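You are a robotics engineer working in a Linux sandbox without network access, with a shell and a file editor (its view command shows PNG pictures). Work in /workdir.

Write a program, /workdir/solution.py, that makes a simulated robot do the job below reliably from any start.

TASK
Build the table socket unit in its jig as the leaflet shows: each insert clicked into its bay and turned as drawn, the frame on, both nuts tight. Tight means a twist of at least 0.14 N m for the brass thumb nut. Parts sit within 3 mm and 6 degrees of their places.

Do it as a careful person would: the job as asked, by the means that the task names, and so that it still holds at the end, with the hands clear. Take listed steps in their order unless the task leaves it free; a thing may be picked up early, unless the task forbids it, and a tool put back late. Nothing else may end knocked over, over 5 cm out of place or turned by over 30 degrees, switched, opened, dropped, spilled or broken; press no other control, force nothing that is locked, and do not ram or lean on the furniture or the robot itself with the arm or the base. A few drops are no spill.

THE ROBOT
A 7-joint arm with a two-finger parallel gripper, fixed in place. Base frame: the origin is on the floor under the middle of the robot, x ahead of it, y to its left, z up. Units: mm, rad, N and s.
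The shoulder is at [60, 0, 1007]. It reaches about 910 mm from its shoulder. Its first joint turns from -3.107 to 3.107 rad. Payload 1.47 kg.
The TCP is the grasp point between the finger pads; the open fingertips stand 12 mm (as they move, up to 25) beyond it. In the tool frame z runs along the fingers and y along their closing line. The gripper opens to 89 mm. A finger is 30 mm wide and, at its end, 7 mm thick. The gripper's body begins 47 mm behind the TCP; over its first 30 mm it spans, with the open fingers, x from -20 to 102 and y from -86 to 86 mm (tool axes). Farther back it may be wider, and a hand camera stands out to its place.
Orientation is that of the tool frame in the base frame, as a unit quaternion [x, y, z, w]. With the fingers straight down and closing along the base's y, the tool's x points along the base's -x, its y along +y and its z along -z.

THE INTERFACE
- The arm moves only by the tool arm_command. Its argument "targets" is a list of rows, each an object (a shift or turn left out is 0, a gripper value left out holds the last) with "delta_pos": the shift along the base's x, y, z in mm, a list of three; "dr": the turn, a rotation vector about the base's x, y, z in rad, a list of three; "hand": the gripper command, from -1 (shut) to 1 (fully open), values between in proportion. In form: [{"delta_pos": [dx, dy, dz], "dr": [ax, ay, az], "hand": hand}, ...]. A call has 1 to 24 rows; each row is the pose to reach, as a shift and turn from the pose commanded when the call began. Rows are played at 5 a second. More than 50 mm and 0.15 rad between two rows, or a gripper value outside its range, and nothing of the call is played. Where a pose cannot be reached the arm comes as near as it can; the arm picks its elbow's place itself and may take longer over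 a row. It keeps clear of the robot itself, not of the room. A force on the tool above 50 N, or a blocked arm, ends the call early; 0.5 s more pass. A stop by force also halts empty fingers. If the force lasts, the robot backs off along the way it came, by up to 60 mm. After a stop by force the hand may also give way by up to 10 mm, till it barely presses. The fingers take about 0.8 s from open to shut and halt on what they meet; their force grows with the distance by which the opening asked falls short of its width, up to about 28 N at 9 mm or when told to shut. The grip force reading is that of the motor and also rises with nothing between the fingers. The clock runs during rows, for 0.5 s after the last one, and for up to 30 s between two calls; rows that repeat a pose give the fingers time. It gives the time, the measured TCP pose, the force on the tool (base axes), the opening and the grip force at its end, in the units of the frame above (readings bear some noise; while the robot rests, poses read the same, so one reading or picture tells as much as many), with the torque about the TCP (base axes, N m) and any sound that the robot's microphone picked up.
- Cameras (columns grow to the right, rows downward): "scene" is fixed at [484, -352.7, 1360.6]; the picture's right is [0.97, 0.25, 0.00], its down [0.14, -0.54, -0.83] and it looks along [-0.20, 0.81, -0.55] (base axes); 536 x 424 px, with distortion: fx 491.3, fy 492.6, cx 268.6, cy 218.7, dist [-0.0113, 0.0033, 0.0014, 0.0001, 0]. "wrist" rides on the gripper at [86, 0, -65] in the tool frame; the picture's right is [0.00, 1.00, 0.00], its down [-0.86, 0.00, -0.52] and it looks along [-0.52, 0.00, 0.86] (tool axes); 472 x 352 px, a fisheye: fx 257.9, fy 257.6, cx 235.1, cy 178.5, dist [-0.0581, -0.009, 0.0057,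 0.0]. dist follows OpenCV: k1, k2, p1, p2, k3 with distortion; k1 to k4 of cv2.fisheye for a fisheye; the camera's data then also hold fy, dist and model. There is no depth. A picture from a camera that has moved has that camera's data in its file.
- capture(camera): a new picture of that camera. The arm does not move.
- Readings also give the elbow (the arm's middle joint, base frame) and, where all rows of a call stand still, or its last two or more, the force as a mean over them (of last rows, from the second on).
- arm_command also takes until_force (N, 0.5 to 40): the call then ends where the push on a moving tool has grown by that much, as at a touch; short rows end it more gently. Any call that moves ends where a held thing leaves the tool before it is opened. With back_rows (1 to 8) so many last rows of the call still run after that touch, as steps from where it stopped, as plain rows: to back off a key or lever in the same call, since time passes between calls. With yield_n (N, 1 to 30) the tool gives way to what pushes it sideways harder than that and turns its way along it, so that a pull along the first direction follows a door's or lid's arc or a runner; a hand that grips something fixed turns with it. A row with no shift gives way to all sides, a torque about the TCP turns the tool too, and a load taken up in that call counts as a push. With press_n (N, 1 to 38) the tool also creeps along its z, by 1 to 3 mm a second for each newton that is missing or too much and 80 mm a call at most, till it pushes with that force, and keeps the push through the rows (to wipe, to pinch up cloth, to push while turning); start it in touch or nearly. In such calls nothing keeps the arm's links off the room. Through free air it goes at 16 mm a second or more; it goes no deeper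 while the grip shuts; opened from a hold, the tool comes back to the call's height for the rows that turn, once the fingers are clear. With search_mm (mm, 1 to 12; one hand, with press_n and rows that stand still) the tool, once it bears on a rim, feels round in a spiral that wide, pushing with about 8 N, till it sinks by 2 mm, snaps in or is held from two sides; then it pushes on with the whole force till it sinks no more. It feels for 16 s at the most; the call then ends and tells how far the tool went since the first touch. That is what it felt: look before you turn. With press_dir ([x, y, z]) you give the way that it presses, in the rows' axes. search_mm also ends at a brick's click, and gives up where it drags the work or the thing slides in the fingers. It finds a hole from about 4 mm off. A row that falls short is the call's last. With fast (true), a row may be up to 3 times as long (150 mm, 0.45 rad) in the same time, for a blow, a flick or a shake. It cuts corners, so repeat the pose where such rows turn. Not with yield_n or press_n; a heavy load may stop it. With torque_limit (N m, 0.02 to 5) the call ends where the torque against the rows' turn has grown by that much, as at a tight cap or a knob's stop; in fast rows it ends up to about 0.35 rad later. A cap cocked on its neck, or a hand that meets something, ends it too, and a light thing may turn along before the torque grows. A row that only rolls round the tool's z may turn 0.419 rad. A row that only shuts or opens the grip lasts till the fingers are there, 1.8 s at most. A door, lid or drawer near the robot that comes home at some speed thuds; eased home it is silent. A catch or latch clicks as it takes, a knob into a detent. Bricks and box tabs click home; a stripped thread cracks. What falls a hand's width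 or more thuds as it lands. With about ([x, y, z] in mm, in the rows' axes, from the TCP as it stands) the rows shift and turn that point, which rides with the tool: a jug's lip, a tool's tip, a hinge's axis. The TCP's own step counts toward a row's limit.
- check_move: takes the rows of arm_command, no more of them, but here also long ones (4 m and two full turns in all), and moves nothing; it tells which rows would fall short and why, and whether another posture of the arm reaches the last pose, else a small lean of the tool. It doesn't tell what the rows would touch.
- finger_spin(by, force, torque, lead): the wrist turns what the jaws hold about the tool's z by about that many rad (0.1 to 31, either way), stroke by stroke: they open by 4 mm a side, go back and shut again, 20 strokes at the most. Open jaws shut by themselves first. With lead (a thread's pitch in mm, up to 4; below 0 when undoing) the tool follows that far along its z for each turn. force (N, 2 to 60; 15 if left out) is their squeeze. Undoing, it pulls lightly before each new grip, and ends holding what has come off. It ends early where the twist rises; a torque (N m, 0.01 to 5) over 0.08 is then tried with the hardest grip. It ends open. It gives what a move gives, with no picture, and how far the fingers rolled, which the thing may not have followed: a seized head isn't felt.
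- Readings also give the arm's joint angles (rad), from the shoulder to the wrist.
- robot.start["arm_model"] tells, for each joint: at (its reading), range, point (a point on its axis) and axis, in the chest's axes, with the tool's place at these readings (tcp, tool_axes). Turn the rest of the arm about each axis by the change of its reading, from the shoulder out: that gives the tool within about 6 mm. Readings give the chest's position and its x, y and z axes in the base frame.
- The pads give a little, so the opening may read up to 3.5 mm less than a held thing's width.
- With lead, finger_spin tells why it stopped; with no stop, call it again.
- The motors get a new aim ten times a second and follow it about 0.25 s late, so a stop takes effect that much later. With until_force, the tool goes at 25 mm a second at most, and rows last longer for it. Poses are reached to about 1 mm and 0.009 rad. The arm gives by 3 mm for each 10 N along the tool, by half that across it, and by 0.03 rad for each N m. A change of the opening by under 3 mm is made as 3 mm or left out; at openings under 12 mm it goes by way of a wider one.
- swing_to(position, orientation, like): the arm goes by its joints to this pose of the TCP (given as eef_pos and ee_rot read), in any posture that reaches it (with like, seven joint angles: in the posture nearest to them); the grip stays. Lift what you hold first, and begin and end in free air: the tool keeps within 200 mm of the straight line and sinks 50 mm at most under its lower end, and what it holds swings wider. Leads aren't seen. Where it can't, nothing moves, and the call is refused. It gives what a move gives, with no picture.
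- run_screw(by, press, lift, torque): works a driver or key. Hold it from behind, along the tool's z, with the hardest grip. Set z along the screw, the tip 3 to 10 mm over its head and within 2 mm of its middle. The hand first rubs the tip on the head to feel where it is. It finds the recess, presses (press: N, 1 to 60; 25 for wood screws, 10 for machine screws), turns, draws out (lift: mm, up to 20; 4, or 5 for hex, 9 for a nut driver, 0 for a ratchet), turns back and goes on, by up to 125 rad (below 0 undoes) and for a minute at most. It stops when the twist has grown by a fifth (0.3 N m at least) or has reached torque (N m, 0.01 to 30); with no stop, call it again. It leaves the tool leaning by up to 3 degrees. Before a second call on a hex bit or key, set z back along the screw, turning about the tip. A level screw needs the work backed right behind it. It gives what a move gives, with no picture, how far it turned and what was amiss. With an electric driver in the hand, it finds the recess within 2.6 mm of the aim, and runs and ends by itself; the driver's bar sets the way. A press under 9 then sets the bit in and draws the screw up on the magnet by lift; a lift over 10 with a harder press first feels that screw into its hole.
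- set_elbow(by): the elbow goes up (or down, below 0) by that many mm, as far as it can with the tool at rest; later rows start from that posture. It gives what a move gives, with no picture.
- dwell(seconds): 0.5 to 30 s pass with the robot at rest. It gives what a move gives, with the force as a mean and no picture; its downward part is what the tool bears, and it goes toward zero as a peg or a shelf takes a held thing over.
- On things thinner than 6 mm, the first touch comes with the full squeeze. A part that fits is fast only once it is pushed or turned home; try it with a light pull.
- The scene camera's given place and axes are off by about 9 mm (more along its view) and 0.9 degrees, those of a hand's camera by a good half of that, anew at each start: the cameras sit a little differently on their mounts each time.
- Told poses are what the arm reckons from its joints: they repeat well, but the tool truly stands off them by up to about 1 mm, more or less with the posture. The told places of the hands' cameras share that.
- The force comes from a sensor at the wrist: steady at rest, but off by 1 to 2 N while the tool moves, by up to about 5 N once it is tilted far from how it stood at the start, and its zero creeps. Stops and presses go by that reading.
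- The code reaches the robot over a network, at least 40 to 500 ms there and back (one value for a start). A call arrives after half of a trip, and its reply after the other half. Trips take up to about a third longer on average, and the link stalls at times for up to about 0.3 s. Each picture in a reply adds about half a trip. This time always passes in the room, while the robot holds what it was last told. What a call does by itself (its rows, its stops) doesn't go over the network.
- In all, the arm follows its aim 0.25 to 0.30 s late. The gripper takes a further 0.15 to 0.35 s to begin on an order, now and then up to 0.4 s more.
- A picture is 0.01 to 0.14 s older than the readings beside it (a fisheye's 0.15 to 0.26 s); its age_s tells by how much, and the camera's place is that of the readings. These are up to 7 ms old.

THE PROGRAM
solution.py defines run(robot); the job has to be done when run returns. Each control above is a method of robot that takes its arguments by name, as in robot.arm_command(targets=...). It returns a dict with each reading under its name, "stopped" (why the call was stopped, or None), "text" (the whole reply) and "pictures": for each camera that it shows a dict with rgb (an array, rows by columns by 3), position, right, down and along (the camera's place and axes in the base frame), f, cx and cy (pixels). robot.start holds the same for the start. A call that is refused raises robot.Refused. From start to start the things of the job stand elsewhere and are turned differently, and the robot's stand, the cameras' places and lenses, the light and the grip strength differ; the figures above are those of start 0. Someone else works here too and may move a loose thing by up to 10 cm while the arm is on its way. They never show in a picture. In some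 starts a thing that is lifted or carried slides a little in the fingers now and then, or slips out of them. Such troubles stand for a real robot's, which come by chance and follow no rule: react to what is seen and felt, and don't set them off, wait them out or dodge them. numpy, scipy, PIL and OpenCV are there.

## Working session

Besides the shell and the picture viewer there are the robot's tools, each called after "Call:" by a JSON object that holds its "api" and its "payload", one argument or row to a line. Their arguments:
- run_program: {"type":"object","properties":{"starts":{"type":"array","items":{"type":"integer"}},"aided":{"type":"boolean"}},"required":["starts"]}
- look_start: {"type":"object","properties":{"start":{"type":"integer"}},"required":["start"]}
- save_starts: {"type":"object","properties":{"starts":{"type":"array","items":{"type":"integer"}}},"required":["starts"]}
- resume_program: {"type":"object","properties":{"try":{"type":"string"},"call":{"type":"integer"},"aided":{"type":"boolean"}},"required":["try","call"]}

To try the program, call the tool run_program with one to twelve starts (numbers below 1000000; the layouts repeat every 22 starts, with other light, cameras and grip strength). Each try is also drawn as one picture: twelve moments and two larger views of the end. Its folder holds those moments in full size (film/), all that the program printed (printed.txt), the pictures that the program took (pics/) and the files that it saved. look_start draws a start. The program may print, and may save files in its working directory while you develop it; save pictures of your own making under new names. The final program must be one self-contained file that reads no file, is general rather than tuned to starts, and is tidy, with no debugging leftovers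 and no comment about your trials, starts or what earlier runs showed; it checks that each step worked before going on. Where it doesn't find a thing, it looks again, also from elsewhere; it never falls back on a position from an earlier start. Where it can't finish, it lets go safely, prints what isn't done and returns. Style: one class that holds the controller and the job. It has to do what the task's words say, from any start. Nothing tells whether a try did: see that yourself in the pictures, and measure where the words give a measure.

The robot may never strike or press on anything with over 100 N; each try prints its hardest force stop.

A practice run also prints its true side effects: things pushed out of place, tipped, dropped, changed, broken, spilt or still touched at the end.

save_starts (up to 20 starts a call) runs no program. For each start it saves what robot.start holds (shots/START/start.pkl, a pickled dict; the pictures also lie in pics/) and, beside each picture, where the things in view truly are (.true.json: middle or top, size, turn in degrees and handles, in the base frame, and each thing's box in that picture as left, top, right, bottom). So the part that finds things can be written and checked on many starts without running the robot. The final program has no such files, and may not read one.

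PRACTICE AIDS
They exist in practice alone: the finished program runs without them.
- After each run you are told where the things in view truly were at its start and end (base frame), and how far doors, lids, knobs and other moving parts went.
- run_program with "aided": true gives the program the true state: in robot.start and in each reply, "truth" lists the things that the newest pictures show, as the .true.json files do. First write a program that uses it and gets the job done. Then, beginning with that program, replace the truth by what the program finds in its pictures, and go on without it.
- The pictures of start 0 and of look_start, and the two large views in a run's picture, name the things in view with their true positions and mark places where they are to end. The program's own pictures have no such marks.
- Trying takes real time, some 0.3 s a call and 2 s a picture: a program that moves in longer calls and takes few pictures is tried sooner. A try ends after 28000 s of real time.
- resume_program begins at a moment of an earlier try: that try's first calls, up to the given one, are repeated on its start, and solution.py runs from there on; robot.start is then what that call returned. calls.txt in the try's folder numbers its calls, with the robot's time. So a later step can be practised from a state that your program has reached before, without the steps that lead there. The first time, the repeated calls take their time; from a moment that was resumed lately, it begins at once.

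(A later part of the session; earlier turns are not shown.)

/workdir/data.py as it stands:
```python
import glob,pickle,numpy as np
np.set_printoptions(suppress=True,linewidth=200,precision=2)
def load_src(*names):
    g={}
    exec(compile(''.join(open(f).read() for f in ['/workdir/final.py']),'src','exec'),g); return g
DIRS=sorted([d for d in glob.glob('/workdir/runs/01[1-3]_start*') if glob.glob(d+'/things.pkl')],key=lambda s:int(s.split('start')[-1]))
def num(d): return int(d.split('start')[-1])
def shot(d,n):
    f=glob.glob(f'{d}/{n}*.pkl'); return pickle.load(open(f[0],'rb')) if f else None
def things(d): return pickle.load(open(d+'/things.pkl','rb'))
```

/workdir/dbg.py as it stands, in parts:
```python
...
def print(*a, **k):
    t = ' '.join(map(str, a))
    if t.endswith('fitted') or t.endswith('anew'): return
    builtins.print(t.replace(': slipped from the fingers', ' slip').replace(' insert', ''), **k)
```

Call:
{"api": "run_program", "payload": {
  "starts": [308,70411,70412,70413,70414,70415,70416,70417,70418,70419,70420,70421]
}}

```text
start 308: the program ran to its end; ended at 1271 s after 452 calls; force stops 0; side effects: none; picture: runs/042_start308/film.png
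truly, at the start (base frame, mm): face frame middle [317.0, 392.0, 746.0], turned -51.0 degrees; white mains insert middle [381.0, 590.0, 756.0], turned -27.0 degrees; black charging insert middle [433.0, 212.0, 751.0], turned 129.0 degrees; blue network insert middle [145.0, 591.0, 751.0], turned 77.0 degrees; yellow video insert middle [107.0, 484.0, 751.0], turned 145.0 degrees; green audio insert middle [243.0, 669.0, 751.0], turned -10.0 degrees; red mains insert middle [618.0, 213.0, 756.0], turned 65.0 degrees; brass thumb nut middle [473.0, 504.0, 747.0], turned 134.0 degrees; brass thumb nut middle [511.0, 310.0, 747.0], turned -140.0 degrees
truly, at the end (base frame, mm): face frame middle [364.0, 491.0, 785.0], turned 135.0 degrees; white mains insert middle [313.0, 542.0, 775.0], turned 135.0 degrees; black charging insert middle [338.0, 517.0, 775.0], turned -45.0 degrees; blue network insert middle [355.0, 500.0, 775.0], turned -45.0 degrees; yellow video insert middle [373.0, 482.0, 775.0], turned -45.0 degrees; green audio insert middle [390.0, 465.0, 775.0], turned -45.0 degrees; red mains insert middle [415.0, 440.0, 775.0], turned -45.0 degrees; brass thumb nut middle [443.0, 412.0, 798.0], turned 138.0 degrees; brass thumb nut middle [285.0, 570.0, 798.0], turned -168.0 degrees; socket housing middle [364.0, 491.0, 773.0], turned -45.0 degrees; nut board middle [559.0, 339.0, 747.0], turned -45.0 degrees; leaflet middle [573.0, 639.0, 873.0], turned -44.0 degrees
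red mains insert: fitted
white mains insert: fitted
blue network insert: fitted
black charging insert: fitted
green audio insert: fitted
yellow video insert: fitted
face frame: fitted
left thumb nut: fitted
right thumb nut: fitted
The socket unit is built.

start 70411: the program ran to its end; ended at 1187 s after 467 calls; force stops 0; side effects: none; picture: runs/042_start70411/film.png
truly, at the start (base frame, mm): face frame middle [235.0, 399.0, 746.0], turned 147.0 degrees; white mains insert middle [165.0, 591.0, 756.0], turned -117.0 degrees; black charging insert middle [477.0, 110.0, 751.0], turned -172.0 degrees; blue network insert middle [192.0, 649.0, 751.0], turned -134.0 degrees; yellow video insert middle [165.0, 740.0, 751.0], turned -60.0 degrees; green audio insert middle [111.0, 652.0, 751.0], turned 29.0 degrees; red mains insert middle [413.0, 557.0, 756.0], turned -50.0 degrees; brass thumb nut middle [542.0, 257.0, 747.0], turned -13.0 degrees; brass thumb nut middle [619.0, 363.0, 747.0], turned -64.0 degrees; socket housing middle [364.0, 491.0, 773.0], turned -45.0 degrees
truly, at the end (base frame, mm): face frame middle [364.0, 492.0, 785.0], turned 135.0 degrees; white mains insert middle [313.0, 543.0, 775.0], turned -45.0 degrees; black charging insert middle [338.0, 517.0, 775.0], turned -45.0 degrees; blue network insert middle [355.0, 500.0, 775.0], turned -45.0 degrees; yellow video insert middle [372.0, 483.0, 775.0], turned -45.0 degrees; green audio insert middle [390.0, 465.0, 775.0], turned -45.0 degrees; red mains insert middle [415.0, 440.0, 775.0], turned 135.0 degrees; brass thumb nut middle [285.0, 570.0, 798.0], turned -71.0 degrees; brass thumb nut middle [443.0, 412.0, 798.0], turned 58.0 degrees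; socket housing middle [364.0, 491.0, 773.0], turned -45.0 degrees; nut board middle [559.0, 339.0, 747.0], turned -45.0 degrees; leaflet middle [593.0, 612.0, 873.0], turned -49.0 degrees
red mains insert: fitted
white mains insert: fitted
blue network insert: fitted
black charging insert: fitted
green audio insert: fitted
yellow video insert: fitted
face frame: fitted
left thumb nut: fitted
right thumb nut: fitted
The socket unit is built.

start 70412: the program ran to its end; ended at 1697 s after 608 calls; force stops 0; side effects: none; picture: runs/042_start70412/film.png
truly, at the start (base frame, mm): face frame middle [83.0, 435.0, 746.0], turned 134.0 degrees; white mains insert middle [307.0, 619.0, 756.0], turned 171.0 degrees; black charging insert middle [614.0, 259.0, 751.0], turned 7.0 degrees; blue network insert middle [197.0, 713.0, 751.0], turned -67.0 degrees; yellow video insert middle [113.0, 587.0, 751.0], turned -78.0 degrees; green audio insert middle [230.0, 433.0, 751.0], turned 23.0 degrees; red mains insert middle [265.0, 364.0, 756.0], turned 175.0 degrees; brass thumb nut middle [293.0, 217.0, 747.0], turned -68.0 degrees; brass thumb nut middle [515.0, 398.0, 747.0], turned -41.0 degrees; socket housing middle [293.0, 491.0, 773.0], turned -45.0 degrees; leaflet middle [465.0, 687.0, 873.0], turned -46.0 degrees; nut board middle [488.0, 339.0, 747.0], turned -45.0 degrees
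truly, at the end (base frame, mm): face frame middle [293.0, 492.0, 785.0], turned 135.0 degrees; white mains insert middle [242.0, 543.0, 775.0], turned -45.0 degrees; black charging insert middle [267.0, 517.0, 775.0], turned -45.0 degrees; blue network insert middle [284.0, 500.0, 775.0], turned -45.0 degrees; yellow video insert middle [302.0, 483.0, 775.0], turned -45.0 degrees; green audio insert middle [319.0, 465.0, 775.0], turned -45.0 degrees; red mains insert middle [344.0, 440.0, 775.0], turned -45.0 degrees; brass thumb nut middle [214.0, 571.0, 798.0], turned -93.0 degrees; brass thumb nut middle [372.0, 412.0, 798.0], turned 121.0 degrees; socket housing middle [293.0, 491.0, 773.0], turned -45.0 degrees; nut board middle [488.0, 339.0, 747.0], turned -45.0 degrees; leaflet middle [465.0, 687.0, 873.0], turned -46.0 degrees
red mains insert: fitted
white mains insert: fitted
blue network insert: fitted
black charging insert: slipped from the fingers
black charging insert: not in its place, taking it anew
black charging insert: fitted
green audio insert: fitted
yellow video insert: fitted
face frame: fitted
left thumb nut: fitted
right thumb nut: slipped from the fingers
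right thumb nut: not in its place, taking it anew
right thumb nut: fitted
The socket unit is built.

start 70413: the program ran to its end; ended at 1415 s after 543 calls; force stops 0; side effects: none; picture: runs/042_start70413/film.png
truly, at the start (base frame, mm): face frame middle [158.0, 412.0, 746.0], turned 160.0 degrees; white mains insert middle [53.0, 585.0, 756.0], turned -120.0 degrees; black charging insert middle [395.0, 279.0, 751.0], turned 142.0 degrees; blue network insert middle [26.0, 666.0, 751.0], turned -111.0 degrees; yellow video insert middle [171.0, 654.0, 751.0], turned 89.0 degrees; green audio insert middle [187.0, 764.0, 751.0], turned -21.0 degrees; red mains insert middle [468.0, 126.0, 756.0], turned -49.0 degrees; brass thumb nut middle [297.0, 593.0, 747.0], turned 41.0 degrees; brass thumb nut middle [337.0, 319.0, 747.0], turned -84.0 degrees; nut board middle [488.0, 339.0, 747.0], turned -45.0 degrees; socket housing middle [293.0, 491.0, 773.0], turned -45.0 degrees; leaflet middle [478.0, 602.0, 873.0], turned -48.0 degrees; leaking brown cell middle [654.0, 88.0, 762.0], turned -45.0 degrees
truly, at the end (base frame, mm): face frame middle [293.0, 492.0, 785.0], turned 135.0 degrees; white mains insert middle [242.0, 543.0, 775.0], turned -45.0 degrees; black charging insert middle [267.0, 518.0, 775.0], turned -45.0 degrees; blue network insert middle [284.0, 500.0, 775.0], turned -45.0 degrees; yellow video insert middle [302.0, 483.0, 775.0], turned -45.0 degrees; green audio insert middle [319.0, 466.0, 775.0], turned -45.0 degrees; red mains insert middle [344.0, 440.0, 775.0], turned 135.0 degrees; brass thumb nut middle [372.0, 413.0, 798.0], turned -152.0 degrees; brass thumb nut middle [214.0, 571.0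, 798.0], turned -112.0 degrees; socket housing middle [293.0, 492.0, 773.0], turned -45.0 degrees; leaflet middle [478.0, 602.0, 873.0], turned -48.0 degrees; nut board middle [488.0, 339.0, 747.0], turned -45.0 degrees
red mains insert: fitted
white mains insert: fitted
blue network insert: fitted
black charging insert: fitted
green audio insert: fitted
yellow video insert: fitted
face frame: not in its place, taking it anew
face frame: fitted
left thumb nut: fitted
right thumb nut: fitted
The socket unit is built.

start 70414: the program ran to its end; ended at 1385 s after 528 calls; force stops 0; side effects: none; picture: runs/042_start70414/film.png
truly, at the start (base frame, mm): face frame middle [294.0, 512.0, 746.0], turned -48.0 degrees; white mains insert middle [203.0, 693.0, 756.0], turned -17.0 degrees; black charging insert middle [495.0, 283.0, 751.0], turned 92.0 degrees; blue network insert middle [140.0, 522.0, 751.0], turned -54.0 degrees; yellow video insert middle [230.0, 440.0, 751.0], turned 72.0 degrees; green audio insert middle [137.0, 608.0, 751.0], turned 71.0 degrees; red mains insert middle [403.0, 296.0, 756.0], turned 176.0 degrees; brass thumb nut middle [569.0, 494.0, 747.0], turned 113.0 degrees; brass thumb nut middle [616.0, 245.0, 747.0], turned -119.0 degrees; socket housing middle [400.0, 527.0, 773.0], turned -45.0 degrees
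truly, at the end (base frame, mm): face frame middle [399.0, 527.0, 785.0], turned 135.0 degrees; white mains insert middle [348.0, 578.0, 775.0], turned -45.0 degrees; black charging insert middle [373.0, 552.0, 775.0], turned -45.0 degrees; blue network insert middle [391.0, 535.0, 775.0], turned -45.0 degrees; yellow video insert middle [408.0, 518.0, 775.0], turned -45.0 degrees; green audio insert middle [425.0, 500.0, 775.0], turned -45.0 degrees; red mains insert middle [451.0, 475.0, 775.0], turned -45.0 degrees; brass thumb nut middle [479.0, 447.0, 798.0], turned 52.0 degrees; brass thumb nut middle [320.0, 605.0, 798.0], turned -26.0 degrees; socket housing middle [399.0, 526.0, 773.0], turned -45.0 degrees; leaflet middle [435.0, 755.0, 873.0], turned -35.0 degrees; nut board middle [594.0, 375.0, 747.0], turned -45.0 degrees
red mains insert: fitted
white mains insert: fitted
blue network insert: fitted
black charging insert: fitted
green audio insert: fitted
yellow video insert: fitted
face frame: fitted
left thumb nut: fitted
right thumb nut: fitted
The socket unit is built.

start 70415: the program ran to its end; ended at 1352 s after 507 calls; force stops 0; side effects: none; picture: runs/042_start70415/film.png
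truly, at the start (base frame, mm): face frame middle [343.0, 357.0, 746.0], turned -54.0 degrees; white mains insert middle [430.0, 552.0, 756.0], turned 82.0 degrees; black charging insert middle [513.0, 254.0, 751.0], turned 7.0 degrees; blue network insert middle [167.0, 550.0, 751.0], turned -12.0 degrees; yellow video insert middle [257.0, 622.0, 751.0], turned 135.0 degrees; green audio insert middle [291.0, 714.0, 751.0], turned 4.0 degrees; red mains insert middle [428.0, 164.0, 756.0], turned -54.0 degrees; brass thumb nut middle [645.0, 420.0, 747.0], turned 26.0 degrees; brass thumb nut middle [531.0, 465.0, 747.0], turned 135.0 degrees; socket housing middle [400.0, 456.0, 773.0], turned -45.0 degrees
truly, at the end (base frame, mm): face frame middle [400.0, 455.0, 785.0], turned 135.0 degrees; white mains insert middle [348.0, 507.0, 775.0], turned 135.0 degrees; black charging insert middle [373.0, 482.0, 775.0], turned -45.0 degrees; blue network insert middle [391.0, 464.0, 775.0], turned -45.0 degrees; yellow video insert middle [408.0, 447.0, 775.0], turned -45.0 degrees; green audio insert middle [425.0, 430.0, 775.0], turned -45.0 degrees; red mains insert middle [451.0, 404.0, 775.0], turned 135.0 degrees; brass thumb nut middle [479.0, 376.0, 798.0], turned -2.0 degrees; brass thumb nut middle [320.0, 535.0, 798.0], turned 153.0 degrees; socket housing middle [399.0, 456.0, 773.0], turned -45.0 degrees; nut board middle [594.0, 304.0, 747.0], turned -45.0 degrees; leaflet middle [541.0, 674.0, 873.0], turned -43.0 degrees
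red mains insert: fitted
white mains insert: fitted
blue network insert: fitted
black charging insert: fitted
green audio insert: fitted
yellow video insert: fitted
face frame: fitted
left thumb nut: fitted
right thumb nut: fitted
The socket unit is built.

start 70416: the program ran to its end; ended at 1612 s after 604 calls; force stops 0; side effects: none; picture: runs/042_start70416/film.png
truly, at the start (base frame, mm): face frame middle [242.0, 385.0, 746.0], turned -46.0 degrees; white mains insert middle [-76.0, 615.0, 756.0], turned -107.0 degrees; black charging insert middle [343.0, 209.0, 751.0], turned 2.0 degrees; blue network insert middle [71.0, 621.0, 751.0], turned 61.0 degrees; yellow video insert middle [54.0, 709.0, 751.0], turned 155.0 degrees; green audio insert middle [1.0, 583.0, 751.0], turned -80.0 degrees; red mains insert middle [236.0, 253.0, 756.0], turned 16.0 degrees; brass thumb nut middle [444.0, 379.0, 749.0], turned 152.0 degrees; brass thumb nut middle [397.0, 498.0, 747.0], turned -32.0 degrees
truly, at the end (base frame, mm): face frame middle [293.0, 492.0, 785.0], turned -45.0 degrees; white mains insert middle [242.0, 543.0, 775.0], turned -45.0 degrees; black charging insert middle [267.0, 517.0, 775.0], turned -45.0 degrees; blue network insert middle [285.0, 500.0, 775.0], turned -45.0 degrees; yellow video insert middle [302.0, 483.0, 775.0], turned -45.0 degrees; green audio insert middle [319.0, 465.0, 775.0], turned -45.0 degrees; red mains insert middle [344.0, 440.0, 775.0], turned 135.0 degrees; brass thumb nut middle [372.0, 412.0, 798.0], turned 152.0 degrees; brass thumb nut middle [214.0, 571.0, 798.0], turned -67.0 degrees; socket housing middle [293.0, 491.0, 773.0], turned -45.0 degrees; nut board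 middle [453.0, 339.0, 747.0], turned -22.0 degrees; leaflet middle [406.0, 737.0, 873.0], turned -43.0 degrees
red mains insert: fitted
white mains insert: fitted
blue network insert: fitted
black charging insert: fitted
green audio insert: fitted
yellow video insert: fitted
face frame: not in its place, taking it anew
face frame: not in its place, taking it anew
face frame: fitted
left thumb nut: fitted
right thumb nut: fitted
The socket unit is built.

start 70417: the program ran to its end; ended at 1625 s after 583 calls; force stops 0; side effects: none; picture: runs/042_start70417/film.png
truly, at the start (base frame, mm): face frame middle [339.0, 286.0, 746.0], turned -41.0 degrees; white mains insert middle [163.0, 462.0, 756.0], turned -42.0 degrees; black charging insert middle [698.0, 365.0, 751.0], turned 21.0 degrees; blue network insert middle [454.0, 466.0, 751.0], turned 129.0 degrees; yellow video insert middle [277.0, 226.0, 751.0], turned 86.0 degrees; green audio insert middle [379.0, 529.0, 751.0], turned -97.0 degrees; red mains insert middle [517.0, 393.0, 756.0], turned 113.0 degrees; brass thumb nut middle [551.0, 89.0, 747.0], turned -15.0 degrees; brass thumb nut middle [562.0, 178.0, 747.0], turned 112.0 degrees; nut board middle [594.0, 233.0, 747.0], turned -45.0 degrees; socket housing middle [400.0, 385.0, 773.0], turned -45.0 degrees
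truly, at the end (base frame, mm): face frame middle [399.0, 386.0, 785.0], turned 135.0 degrees; white mains insert middle [348.0, 436.0, 775.0], turned 135.0 degrees; black charging insert middle [374.0, 411.0, 775.0], turned -45.0 degrees; blue network insert middle [391.0, 394.0, 775.0], turned -45.0 degrees; yellow video insert middle [408.0, 376.0, 775.0], turned -45.0 degrees; green audio insert middle [426.0, 359.0, 775.0], turned -45.0 degrees; red mains insert middle [451.0, 334.0, 775.0], turned -45.0 degrees; brass thumb nut middle [479.0, 306.0, 798.0], turned 73.0 degrees; brass thumb nut middle [320.0, 464.0, 798.0], turned 173.0 degrees; socket housing middle [400.0, 385.0, 773.0], turned -45.0 degrees; nut board middle [594.0, 233.0, 747.0], turned -45.0 degrees; leaflet middle [525.0, 606.0, 873.0], turned -42.0 degrees
red mains insert: fitted
white mains insert: fitted
blue network insert: fitted
black charging insert: slipped from the fingers
black charging insert: not in its place, taking it anew
black charging insert: fitted
green audio insert: slipped from the fingers
green audio insert: fitted
yellow video insert: fitted
face frame: fitted
left thumb nut: fitted
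right thumb nut: fitted
The socket unit is built.

start 70418: the program ran to its end; ended at 1262 s after 504 calls; force stops 0; side effects: none; picture: runs/042_start70418/film.png
truly, at the start (base frame, mm): face frame middle [292.0, 345.0, 746.0], turned -68.0 degrees; white mains insert middle [278.0, 636.0, 756.0], turned -14.0 degrees; black charging insert middle [637.0, 191.0, 751.0], turned 105.0 degrees; blue network insert middle [123.0, 616.0, 751.0], turned -143.0 degrees; yellow video insert middle [378.0, 642.0, 751.0], turned 116.0 degrees; green audio insert middle [455.0, 577.0, 751.0], turned 152.0 degrees; red mains insert middle [611.0, 113.0, 756.0], turned -13.0 degrees; brass thumb nut middle [660.0, 400.0, 747.0], turned 54.0 degrees; brass thumb nut middle [530.0, 222.0, 747.0], turned 82.0 degrees; socket housing middle [400.0, 456.0, 773.0], turned -45.0 degrees
truly, at the end (base frame, mm): face frame middle [399.0, 456.0, 785.0], turned -45.0 degrees; white mains insert middle [348.0, 507.0, 775.0], turned -45.0 degrees; black charging insert middle [373.0, 482.0, 775.0], turned -45.0 degrees; blue network insert middle [391.0, 465.0, 775.0], turned -45.0 degrees; yellow video insert middle [408.0, 447.0, 775.0], turned -45.0 degrees; green audio insert middle [425.0, 430.0, 775.0], turned -45.0 degrees; red mains insert middle [451.0, 405.0, 775.0], turned 135.0 degrees; brass thumb nut middle [479.0, 377.0, 798.0], turned 85.0 degrees; brass thumb nut middle [320.0, 535.0, 798.0], turned -142.0 degrees; socket housing middle [399.0, 456.0, 773.0], turned -45.0 degrees; nut board middle [594.0, 304.0, 747.0], turned -45.0 degrees; leaflet middle [540.0, 698.0, 873.0], turned -43.0 degrees
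red mains insert: fitted
white mains insert: fitted
blue network insert: fitted
black charging insert: fitted
green audio insert: fitted
yellow video insert: fitted
face frame: fitted
left thumb nut: fitted
right thumb nut: fitted
The socket unit is built.

start 70419: the program ran to its end; ended at 1235 s after 494 calls; force stops 0; side effects: none; picture: runs/042_start70419/film.png
truly, at the start (base frame, mm): face frame middle [585.0, 64.0, 746.0], turned -93.0 degrees; white mains insert middle [712.0, 348.0, 756.0], turned 73.0 degrees; black charging insert middle [515.0, 31.0, 751.0], turned 9.0 degrees; blue network insert middle [512.0, 232.0, 751.0], turned -12.0 degrees; yellow video insert middle [801.0, 342.0, 751.0], turned 0.0 degrees; green audio insert middle [624.0, 304.0, 751.0], turned -110.0 degrees; red mains insert middle [576.0, -127.0, 756.0], turned -163.0 degrees; brass thumb nut middle [658.0, -154.0, 747.0], turned 18.0 degrees; brass thumb nut middle [550.0, -210.0, 747.0], turned 171.0 degrees
truly, at the end (base frame, mm): face frame middle [704.0, 90.0, 785.0], turned -90.0 degrees; white mains insert middle [705.0, 162.0, 775.0], turned -90.0 degrees; black charging insert middle [705.0, 127.0, 775.0], turned -90.0 degrees; blue network insert middle [705.0, 102.0, 775.0], turned -90.0 degrees; yellow video insert middle [705.0, 78.0, 775.0], turned -90.0 degrees; green audio insert middle [705.0, 53.0, 775.0], turned -90.0 degrees; red mains insert middle [705.0, 17.0, 775.0], turned -90.0 degrees; brass thumb nut middle [705.0, -22.0, 798.0], turned 3.0 degrees; brass thumb nut middle [705.0, 202.0, 798.0], turned -81.0 degrees; socket housing middle [705.0, 90.0, 773.0], turned -90.0 degrees; nut board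 middle [735.0, -155.0, 747.0], turned -90.0 degrees; leaflet middle [954.0, 29.0, 873.0], turned -82.0 degrees
red mains insert: fitted
white mains insert: fitted
blue network insert: fitted
black charging insert: fitted
green audio insert: fitted
yellow video insert: fitted
face frame: fitted
left thumb nut: fitted
right thumb nut: fitted
The socket unit is built.

start 70420: the program ran to its end; ended at 1199 s after 479 calls; force stops 0; side effects: none; picture: runs/042_start70420/film.png
truly, at the start (base frame, mm): face frame middle [255.0, 376.0, 746.0], turned -44.0 degrees; white mains insert middle [122.0, 640.0, 756.0], turned 56.0 degrees; black charging insert middle [511.0, 483.0, 751.0], turned -4.0 degrees; blue network insert middle [460.0, 530.0, 751.0], turned -10.0 degrees; yellow video insert middle [184.0, 682.0, 751.0], turned 37.0 degrees; green audio insert middle [142.0, 561.0, 751.0], turned 4.0 degrees; red mains insert middle [439.0, 324.0, 756.0], turned 84.0 degrees; brass thumb nut middle [356.0, 398.0, 747.0], turned 77.0 degrees; brass thumb nut middle [385.0, 239.0, 747.0], turned -62.0 degrees; nut board middle [559.0, 339.0, 747.0], turned -45.0 degrees; leaking brown cell middle [725.0, 88.0, 762.0], turned -45.0 degrees; cell rest middle [725.0, 88.0, 750.0], turned -45.0 degrees; socket housing middle [364.0, 491.0, 773.0], turned -45.0 degrees
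truly, at the end (base frame, mm): face frame middle [364.0, 492.0, 785.0], turned -45.0 degrees; white mains insert middle [313.0, 543.0, 775.0], turned 135.0 degrees; black charging insert middle [338.0, 517.0, 775.0], turned -45.0 degrees; blue network insert middle [355.0, 500.0, 775.0], turned -45.0 degrees; yellow video insert middle [372.0, 483.0, 775.0], turned -45.0 degrees; green audio insert middle [390.0, 465.0, 775.0], turned -45.0 degrees; red mains insert middle [415.0, 440.0, 775.0], turned 135.0 degrees; brass thumb nut middle [285.0, 571.0, 798.0], turned 53.0 degrees; brass thumb nut middle [443.0, 412.0, 798.0], turned 47.0 degrees; socket housing middle [364.0, 491.0, 773.0], turned -45.0 degrees; nut board middle [559.0, 339.0, 747.0], turned -45.0 degrees; leaflet middle [478.0, 739.0, 873.0], turned -48.0 degrees
red mains insert: fitted
white mains insert: fitted
blue network insert: fitted
black charging insert: fitted
green audio insert: fitted
yellow video insert: fitted
face frame: fitted
left thumb nut: fitted
right thumb nut: fitted
The socket unit is built.

start 70421: the program ran to its end; ended at 1254 s after 487 calls; force stops 0; side effects: none; picture: runs/042_start70421/film.png
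truly, at the start (base frame, mm): face frame middle [278.0, 360.0, 746.0], turned 125.0 degrees; white mains insert middle [47.0, 577.0, 756.0], turned 16.0 degrees; black charging insert middle [434.0, 152.0, 751.0], turned 76.0 degrees; blue network insert middle [350.0, 415.0, 751.0], turned -139.0 degrees; yellow video insert middle [197.0, 755.0, 751.0], turned -133.0 degrees; green audio insert middle [113.0, 467.0, 751.0], turned 159.0 degrees; red mains insert middle [671.0, 359.0, 756.0], turned -159.0 degrees; brass thumb nut middle [636.0, 134.0, 747.0], turned -110.0 degrees; brass thumb nut middle [473.0, 581.0, 747.0], turned -7.0 degrees; socket housing middle [400.0, 456.0, 773.0], turned -45.0 degrees
truly, at the end (base frame, mm): face frame middle [399.0, 457.0, 785.0], turned 135.0 degrees; white mains insert middle [348.0, 507.0, 775.0], turned 135.0 degrees; black charging insert middle [373.0, 482.0, 775.0], turned -45.0 degrees; blue network insert middle [391.0, 465.0, 775.0], turned -45.0 degrees; yellow video insert middle [408.0, 447.0, 775.0], turned -45.0 degrees; green audio insert middle [425.0, 430.0, 775.0], turned -45.0 degrees; red mains insert middle [451.0, 405.0, 775.0], turned -45.0 degrees; brass thumb nut middle [320.0, 535.0, 798.0], turned -20.0 degrees; brass thumb nut middle [479.0, 377.0, 798.0], turned -142.0 degrees; socket housing middle [399.0, 456.0, 773.0], turned -45.0 degrees; nut board middle [594.0, 304.0, 747.0], turned -45.0 degrees
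red mains insert: fitted
white mains insert: fitted
blue network insert: fitted
black charging insert: fitted
green audio insert: fitted
yellow video insert: fitted
face frame: fitted
left thumb nut: fitted
right thumb nut: fitted
The socket unit is built.
```

View /workdir/runs/042_start70416/film.png

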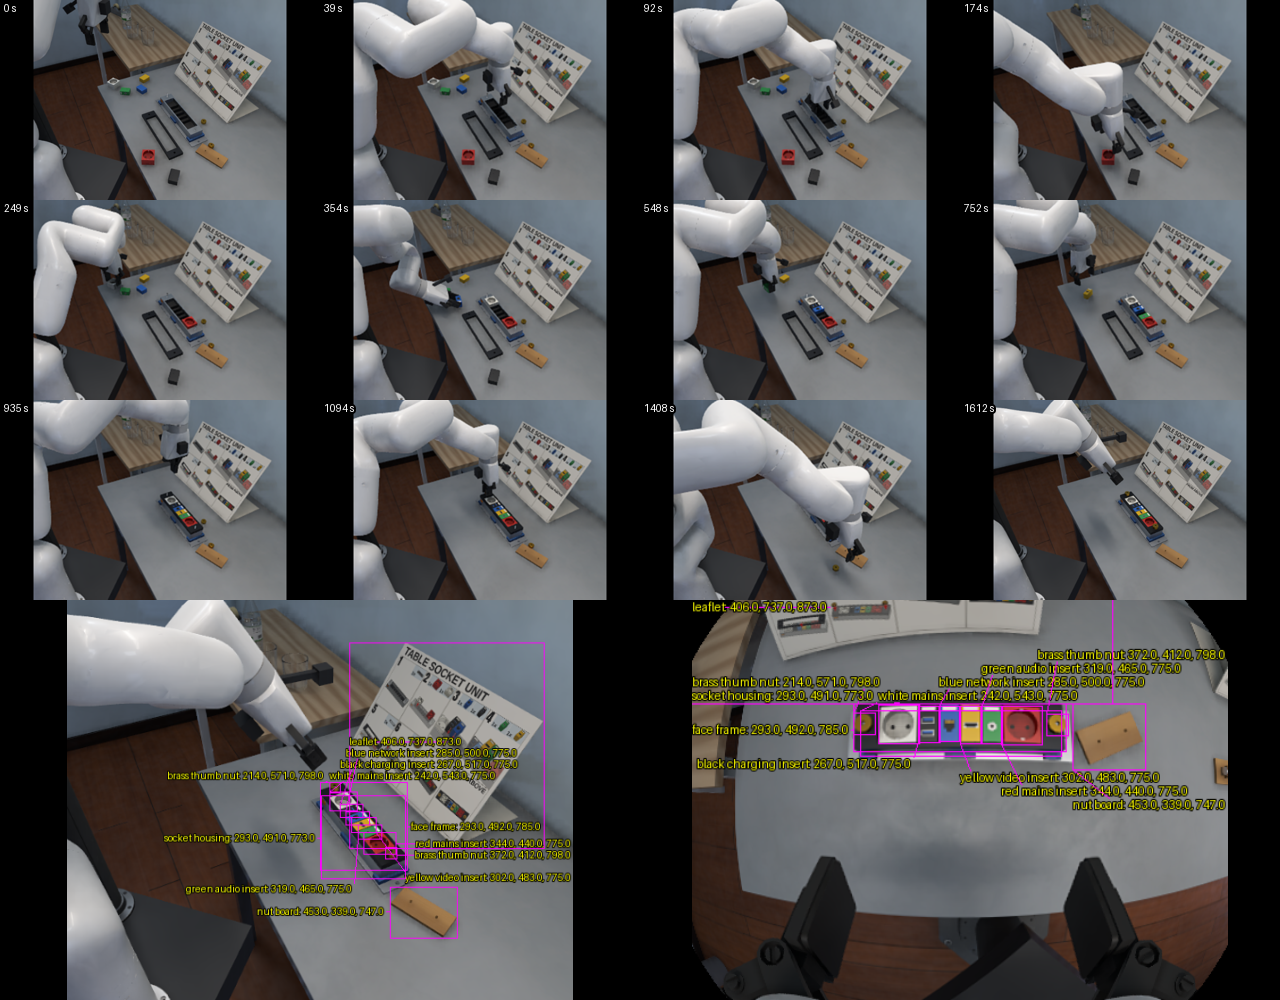

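```bash
cd /workdir; ls runs/042_start70416 runs/042_start70416/film; ls runs/042_start70416/pics | head -20; head -5 runs/042_start70416/calls.txt; cat lg.sh; cat rv.py | head -40
```

```text
runs/042_start70416:
calls.txt
film
film.png
pics
printed.txt
solution.py

runs/042_start70416/film:
00_0s.png
01_39s.png
02_92s.png
03_174s.png
04_249s.png
05_354s.png
06_548s.png
07_752s.png
08_935s.png
09_1094s.png
10_1408s.png
11_1612s.png
000_scene.json
000_scene.png
000_wrist.json
000_wrist.png
006_wrist.json
006_wrist.png
010_wrist.json
010_wrist.png
014_wrist.json
014_wrist.png
018_wrist.json
018_wrist.png
022_wrist.json
022_wrist.png
026_wrist.json
026_wrist.png
030_wrist.json
030_wrist.png
036_wrist.json
036_wrist.png
1 2.1 s arm_command
2 4.3 s arm_command
3 9.2 s arm_command
4 10.5 s dwell
5 10.8 s capture
#!/bin/bash
# lg.sh RUN from to : compact log between call numbers
awk -v a=$2 -v b=$3 '{ if (match($0,/[\[<][0-9]+ ?/)) n=substr($0,RSTART+1,RLENGTH-1)+0; if (n>=a && n<=b) print }' /workdir/runs/$1/log.txt | grep -v "\] look" | sed -E 's/^ +//; s/ t[0-9]+\]/]/; s/ q\[.*//; s/(travel [^>]*> True) at\([^)]*\) F\[[^]]*\]/\1/; s/ +/ /g' | cut -c1-${W:-190}
"""replay helpers"""
from data import *
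globals().update(load_src())
START=pickle.load(open('/workdir/shots/0/start.pkl','rb'))
class Fake:
    start=START; Refused=KeyError
def rundir(r): return glob.glob(f'/workdir/runs/{r}')[0]
def load(f):
    s=pickle.load(open(f,'rb')); pic=dict(s['pic']); pic['rgb']=cv2.imdecode(pic['rgb'],1)
    job=SocketUnitJob(Fake); st=s['state']
    for k,v in st.items():
        if not k.endswith('_'): setattr(job,k,v)
    by={p.name:p for p in job.parts+[job.board]}
    for n,R,p,sh,pl in st['parts_']: by[n].R,by[n].p,by[n].share,by[n].placed=R,p,sh,pl
    if st['held_']:
        n,R,p,w=st['held_']; job.held=Record(part=by[n],load=Record(shape=by[n].shape,R=R,p=p),width=w,opening=w+16)
    v=make_view(pic); v.mount=job.mount; hide_fingers(v,*job.tool(),job.reading['grip_width'])
    v.bare=bare_bench(v); v.plain=np.median(v.tone[v.bare],0); job.look=lambda *a,**k:v; v.rgb=pic['rgb']; job.by={k.split()[0]:p for k,p in by.items()}
    return job,v,s['truth']
def at(r,n): return load(f'{rundir(r)}/v{n:04d}.pkl')
def draw(v,items=(),z=1,gain=1.3,crop=None):
    im=np.clip(v.rgb[...,::-1]*gain,0,255).astype(np.uint8); im=cv2.resize(im,None,fx=z,fy=z,interpolation=cv2.INTER_CUBIC)
    for sh,R,p,c in items:
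        px,ac,s,ch=trace(v,sh,R,p)
        for a in px[s]: cv2.circle(im,tuple(((a+.5)*z).astype(int)),1,c,-1)
    if crop: im=im[int(crop[1]*z):int(crop[3]*z),int(crop[0]*z):int(crop[2]*z)]
    return im
def sheet(ims,n=3):
    ims=list(ims)
    while len(ims)%n: ims.append(ims[0]*0)
    cv2.imwrite('/workdir/tmp/v.png',np.vstack([np.hstack(ims[i:i+n]) for i in range(0,len(ims),n)]))
if __name__=='__main__':
    import sys
    ims=[]
    for n in sys.argv[2].split(','):
        job,v,tr=at(sys.argv[1],int(n)); it=[(p.shape,p.R,p.p,(255,0,255)) for p in job.loose()]
        if job.held: R,p=job.tool(); it.append((job.held.load.shape,R@job.held.load.R,p+R@job.held.load.p,(0,255,255)))
        ims.append(draw(v,it if len(sys.argv)>3 else ())); cv2.putText(ims[-1],n,(5,20),0,.7,(0,255,255),2)
    sheet(ims,min(3,len(ims)))
```

```bash
cd /workdir; python - <<'EOF'
import cv2,numpy as np,glob
d='runs/042_start70416/'
fs=sorted(glob.glob(d+'film/*.png'))
a,b=cv2.imread(fs[0]),cv2.imread(fs[-1]); print(a.shape)
h,w=a.shape[:2]
cr=lambda im: cv2.resize(im[int(.42*h):int(.92*h),int(.4*w):int(.85*w)],None,fx=2.4,fy=2.4,interpolation=cv2.INTER_CUBIC)
cv2.imwrite('tmp/v.png',np.hstack([cr(a),cr(b)]))
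EOF
awk '$2>780 && $2<1130' runs/042_start70416/calls.txt | grep capture | tr '\n' ';'
```

```text
(400, 640, 3)
379 809.1 s capture;382 819.7 s capture;389 833.6 s capture;418 888.3 s capture;421 895.2 s capture;425 907.5 s capture;428 913.0 s capture;447 969.6 s capture;450 976.5 s capture;454 988.1 s capture;457 993.2 s capture;476 1046.2 s capture;479 1052.1 s capture;486 1066.7 s capture;500 1084.8 s capture;
```

View /workdir/tmp/v.png

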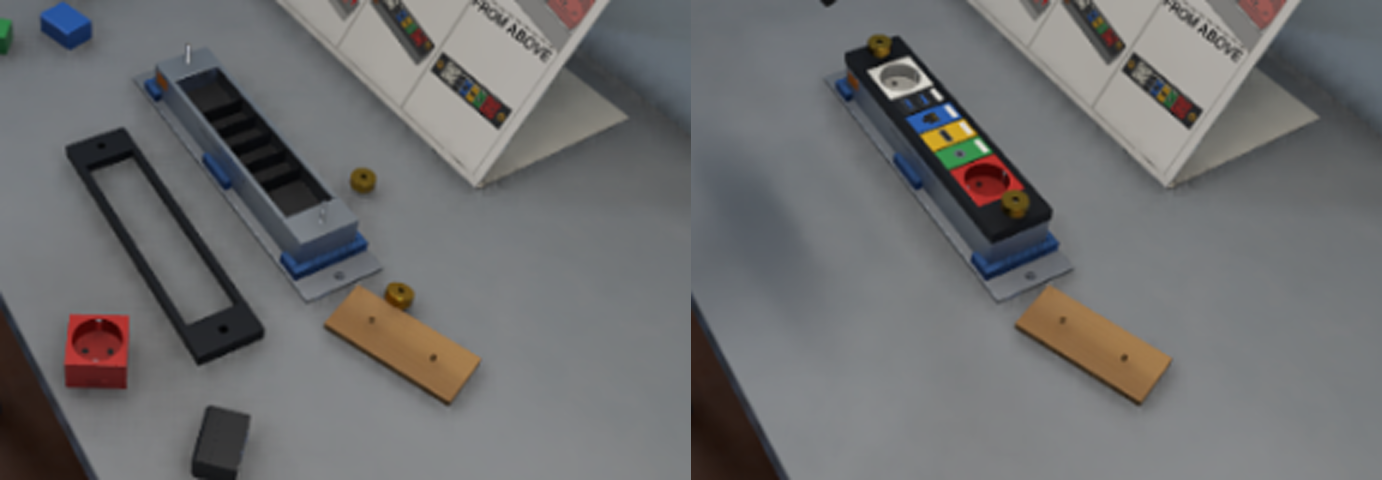

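```bash
cd /workdir; python - <<'EOF'
import cv2,numpy as np,glob
d='runs/042_start70416/pics/'
ims=[]
for n in (382,389,418,421,425,428,447,450,454,457,476,479):
    f=glob.glob(d+f'{n+1:03d}_wrist.png')+glob.glob(d+f'{n:03d}_wrist.png')
    im=np.clip(cv2.imread(f[0])*1.3,0,255).astype(np.uint8); cv2.putText(im,str(n),(5,20),0,.7,(0,255,255),2); ims.append(im)
cv2.imwrite('tmp/v.png',np.vstack([np.hstack(ims[i:i+4]) for i in (0,4,8)]))
EOF
sed -n 380,480p runs/042_start70416/calls.txt | awk '{printf "%s:%s:%s ",$1,$2,substr($4,1,4)}'
```

```text
380:818.0:arm_ 381:819.4:dwel 382:819.7:capt 383:821.5:arm_ 384:824.7:arm_ 385:826.2:arm_ 386:828.4:arm_ 387:832.0:arm_ 388:833.3:dwel 389:833.6:capt 390:835.0:arm_ 391:836.5:arm_ 392:837.7:arm_ 393:839.0:arm_ 394:840.2:arm_ 395:844.8:arm_ 396:846.5:arm_ 397:848.3:arm_ 398:850.1:arm_ 399:855.2:arm_ 400:857.7:arm_ 401:860.1:arm_ 402:861.3:arm_ 403:862.5:arm_ 404:863.8:arm_ 405:865.4:arm_ 406:866.6:arm_ 407:869.9:arm_ 408:872.4:arm_ 409:875.0:arm_ 410:876.3:arm_ 411:877.5:arm_ 412:878.8:arm_ 413:880.4:arm_ 414:881.6:arm_ 415:883.7:arm_ 416:886.6:arm_ 417:888.0:dwel 418:888.3:capt 419:893.6:arm_ 420:894.9:dwel 421:895.2:capt 422:900.8:arm_ 423:905.9:arm_ 424:907.2:dwel 425:907.5:capt 426:911.3:arm_ 427:912.6:dwel 428:913.0:capt 429:934.9:arm_ 430:939.7:arm_ 431:942.2:arm_ 432:944.3:arm_ 433:945.6:arm_ 434:946.8:arm_ 435:948.0:arm_ 436:949.7:arm_ 437:950.9:arm_ 438:954.2:arm_ 439:956.4:arm_ 440:958.9:arm_ 441:960.1:arm_ 442:961.7:arm_ 443:963.0:arm_ 444:965.0:arm_ 445:968.0:arm_ 446:969.3:dwel 447:969.6:capt 448:974.9:arm_ 449:976.2:dwel 450:976.5:capt 451:982.1:arm_ 452:986.5:arm_ 453:987.8:dwel 454:988.1:capt 455:991.6:arm_ 456:993.0:dwel 457:993.2:capt 458:1011.0:arm_ 459:1015.9:arm_ 460:1018.3:arm_ 461:1020.5:arm_ 462:1021.8:arm_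 463:1023.4:arm_ 464:1024.7:arm_ 465:1027.9:arm_ 466:1030.4:arm_ 467:1033.1:arm_ 468:1034.4:arm_ 469:1035.6:arm_ 470:1036.8:arm_ 471:1038.5:arm_ 472:1039.7:arm_ 473:1041.8:arm_ 474:1044.5:arm_ 475:1045.8:dwel 476:1046.2:capt 477:1050.5:arm_ 478:1051.8:dwel 479:1052.1:capt 480:1054.1:arm_ Traceback (most recent call last):
  File "<stdin>", line 6, in <module>
IndexError: list index out of range
```

View /workdir/tmp/v.png

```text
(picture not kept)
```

```bash
cd /workdir; ls runs/042_start70416/pics/*.png | xargs -n1 basename | tr '\n' ' '; python - <<'EOF'
import cv2,numpy as np,glob,os
d='runs/042_start70416/pics/'
fs=[f for f in sorted(glob.glob(d+'*_wrist.png')) if 375<=int(os.path.basename(f)[:3])<=490][:12]
ims=[]
for f in fs:
    im=np.clip(cv2.imread(f)*1.3,0,255).astype(np.uint8); cv2.putText(im,os.path.basename(f)[:3],(5,20),0,.7,(0,255,255),2); ims.append(im)
print(len(ims))
if ims:
    while len(ims)%4: ims.append(ims[0]*0)
    cv2.imwrite('tmp/v.png',np.vstack([np.hstack(ims[i:i+4]) for i in range(0,len(ims),4)]))
EOF
```

```text
000_scene.png 000_wrist.png 006_wrist.png 010_wrist.png 014_wrist.png 018_wrist.png 022_wrist.png 026_wrist.png 030_wrist.png 036_wrist.png 043_wrist.png 048_wrist.png 066_wrist.png 069_wrist.png 074_wrist.png 079_wrist.png 083_wrist.png 086_wrist.png 118_wrist.png 121_wrist.png 150_wrist.png 154_wrist.png 161_wrist.png 171_wrist.png 175_wrist.png 182_wrist.png 191_wrist.png 195_wrist.png 225_wrist.png 228_wrist.png 236_wrist.png 245_wrist.png 248_wrist.png 278_wrist.png 281_wrist.png 289_wrist.png 297_wrist.png 301_wrist.png 309_wrist.png 317_wrist.png 322_wrist.png 351_wrist.png 356_wrist.png 363_wrist.png 371_wrist.png 375_wrist.png 386_wrist.png 395_wrist.png 398_wrist.png 426_wrist.png 429_wrist.png 436_wrist.png 467_wrist.png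 470_wrist.png 474_wrist.png 477_wrist.png 497_wrist.png 500_wrist.png 505_wrist.png 508_wrist.png 528_wrist.png 531_wrist.png 538_wrist.png 552_wrist.png 577_wrist.png 580_wrist.png 584_wrist.png 588_wrist.png 593_wrist.png 598_wrist.png 605_wrist.png 613_wrist.png 617_wrist.png 621_wrist.png 627_wrist.png 633_wrist.png 640_wrist.png 11
```

```bash
cd /workdir; python - <<'EOF'
import cv2,numpy as np,glob,os
d='runs/042_start70416/pics/'
ims=[]
for n in (429,436,467,470,474,477,497,500,505,508,528,531):
    im=np.clip(cv2.imread(d+f'{n}_wrist.png')*1.3,0,255).astype(np.uint8); cv2.putText(im,str(n),(5,20),0,.7,(0,255,255),2); ims.append(im)
cv2.imwrite('tmp/v.png',np.vstack([np.hstack(ims[i:i+4]) for i in range(0,len(ims),4)]))
EOF
```

```text
(no output)
```

View /workdir/tmp/v.png

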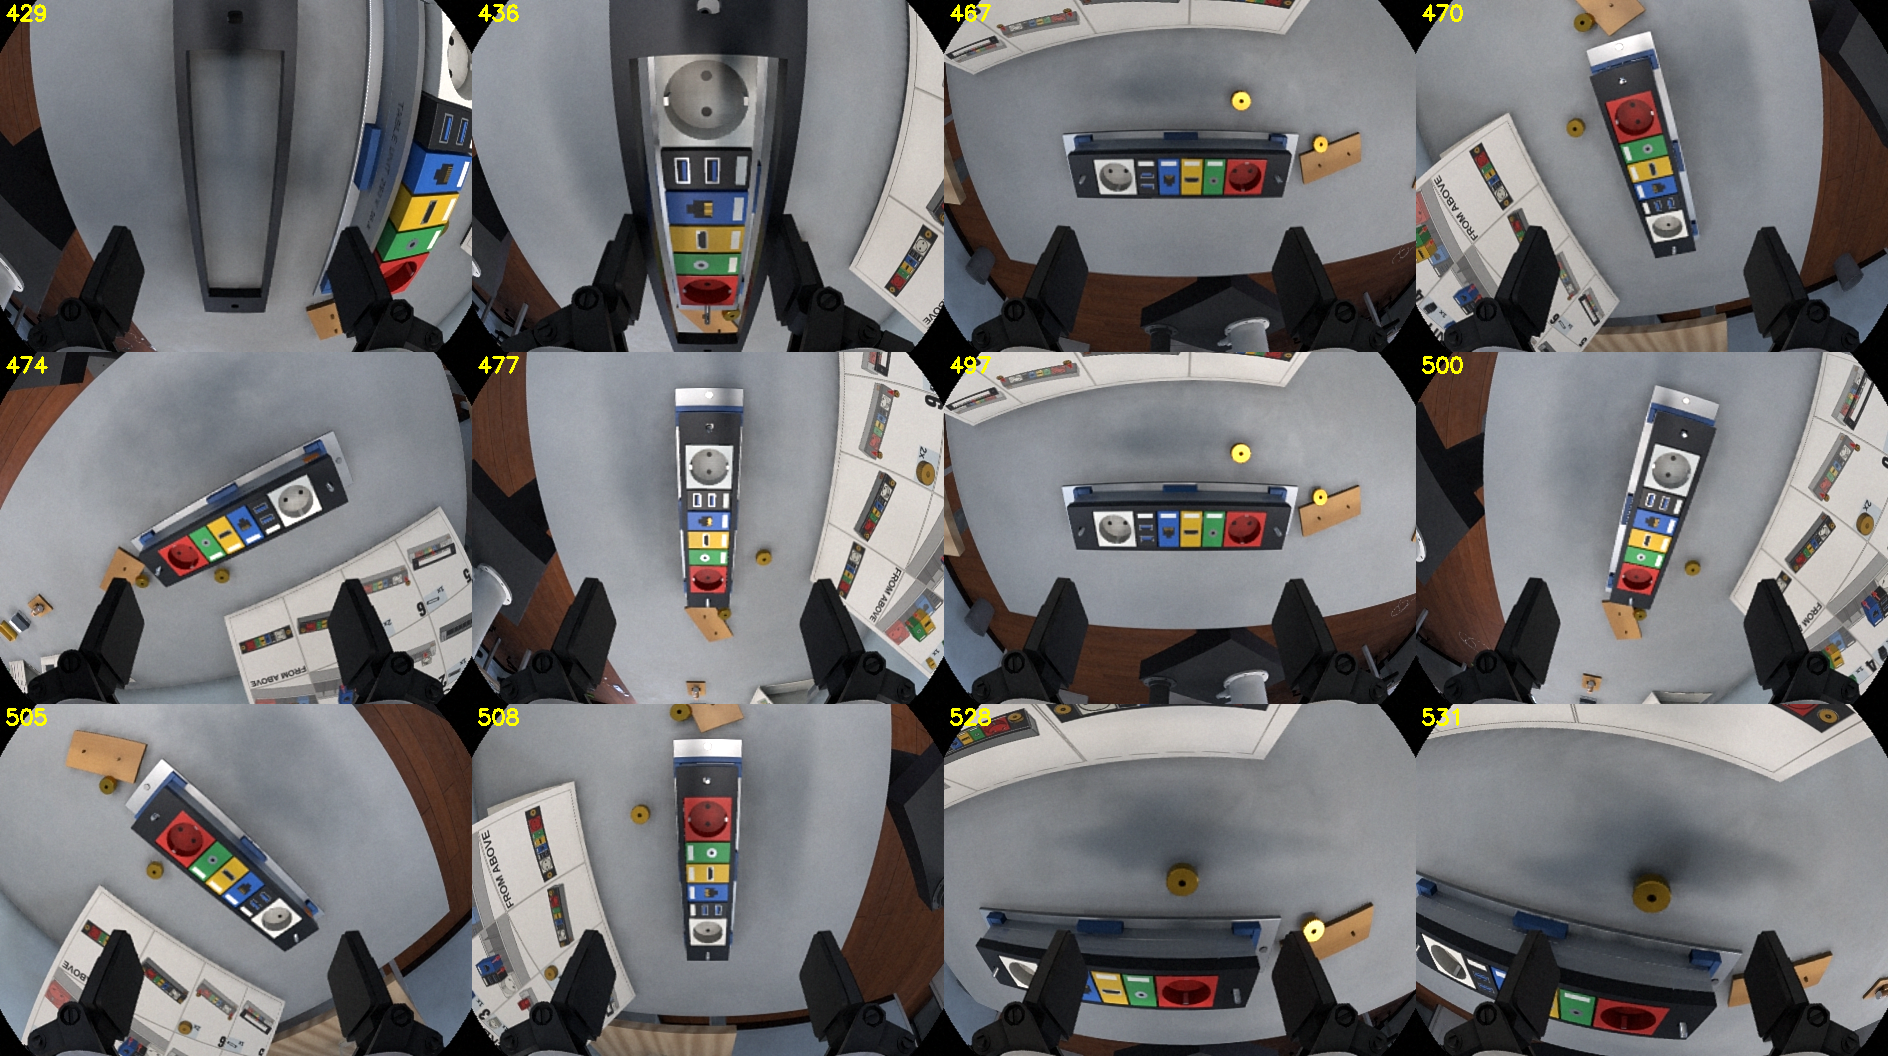

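```bash
cd /workdir; grep -h "touch" runs/040_start300/log.txt | head; for r in runs/040_* runs/03[0-3]_* runs/02[5-9]_*; do [ -f $r/log.txt ] && { echo -n "$(basename $r): "; grep -h "touch" $r/log.txt | grep -o "> *-\?[0-9.]*" | tr -d '> ' | cut -c1-5 | tr '\n' ' '; echo; }; done 2>/dev/null | head -70
```

```text
 [41 t86] touch 0 39.00 -0.78 4.00 10.00 -> 0.28 
 [534 t1135] touch -97 51.00 0.79 10.00 -> -0.01 
 [540 t1146] touch 97 51.00 0.79 10.00 -> -0.11 
 [665 t1558] touch -113.00 65.00 1.22 4.00 -> -0.11 
 [722 t1814] touch 113.00 65.00 0.40 4.00 -> -0.11 
040_start300: 0.28 -0.01 -0.11 -0.11 -0.11 
040_start301: 1.62 -0.20 0.00 -0.20 -0.10 
040_start302: 0.22 0.11 0.01 0.01 0.01 
040_start303: 0.78 0.09 -0.01 -0.01 -0.11 
040_start304: 0.51 -0.21 -0.01 0.09 -0.31 
040_start305: -1.04 -0.30 -0.20 -0.10 -0.40 
040_start306: -0.30 0.10 0.00 0.00 -0.20 
040_start307: 0.85 -0.03 0.07 -0.13 -0.03 
040_start308: 
040_start309: -0.18 -0.10 -0.10 -0.30 -0.30 
040_start310: -0.56 0.19 0.09 -0.01 -0.01 
030_start128: 
031_start128: 
032_start128: 1.17 -0.21 -0.21 -0.41 -0.21 
032_start200: 0.07 -0.10 0.00 0.00 -0.20 
032_start201: -0.65 -0.20 0.10 -0.10 0.00 
032_start202: -0.01 -0.10 0.00 -0.20 0.00 
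032_start203: -0.69 -0.11 -0.21 -0.01 -0.21 
032_start204: 0.67 0.19 0.19 0.09 0.09 
032_start205: -0.39 2.87 -0.03 0.07 -0.13 -0.23 -0.03 
032_start206: 0.00 0.10 0.00 -0.10 -0.20 
032_start207: 0.60 -0.21 -0.21 -0.21 -0.31 
032_start208: -0.00 1.89 -0.21 -0.11 -0.11 
032_start209: -0.26 0.00 -0.20 -0.40 -0.10 
032_start210: 0.61 -0.09 0.01 0.01 -0.19 
033_start210: -0.22 0.28 0.18 0.18 0.18 
033_start211: 0.89 -0.28 -0.28 -0.28 -0.18 
033_start212: -0.83 -0.01 0.09 0.09 -0.11 
033_start213: -1.22 0.00 -0.20 -0.30 -0.30 
033_start214: 0.07 -0.01 -0.11 0.09 0.09 
033_start215: 0.69 -0.11 -0.11 -0.31 -0.31 
033_start216: 0.14 0.20 0.20 -0.30 -0.10 
033_start217: 0.10 -0.20 -0.10 -0.30 -0.40 
033_start218: 0.05 -0.11 -0.11 -0.11 -0.31 
033_start219: -0.04 -0.31 -0.01 -0.31 -0.11 
033_start220: -0.74 -0.21 -0.21 -0.31 -0.21 
033_start221: 0.14 0.09 -0.01 -0.31 -0.11 
025_start35: 
026_start31: 0.41 0.00 0.10 0.10 -0.20 
026_start35: -0.07 -0.12 -0.12 -0.22 -0.32 
026_start38: -0.47 0.17 0.17 -0.13 0.07 
026_start39: -0.51 -0.20 -0.20 -0.40 -0.20 
026_start41: -0.54 -0.11 -0.11 -0.31 -0.21 
029_start128: 1.91 
```

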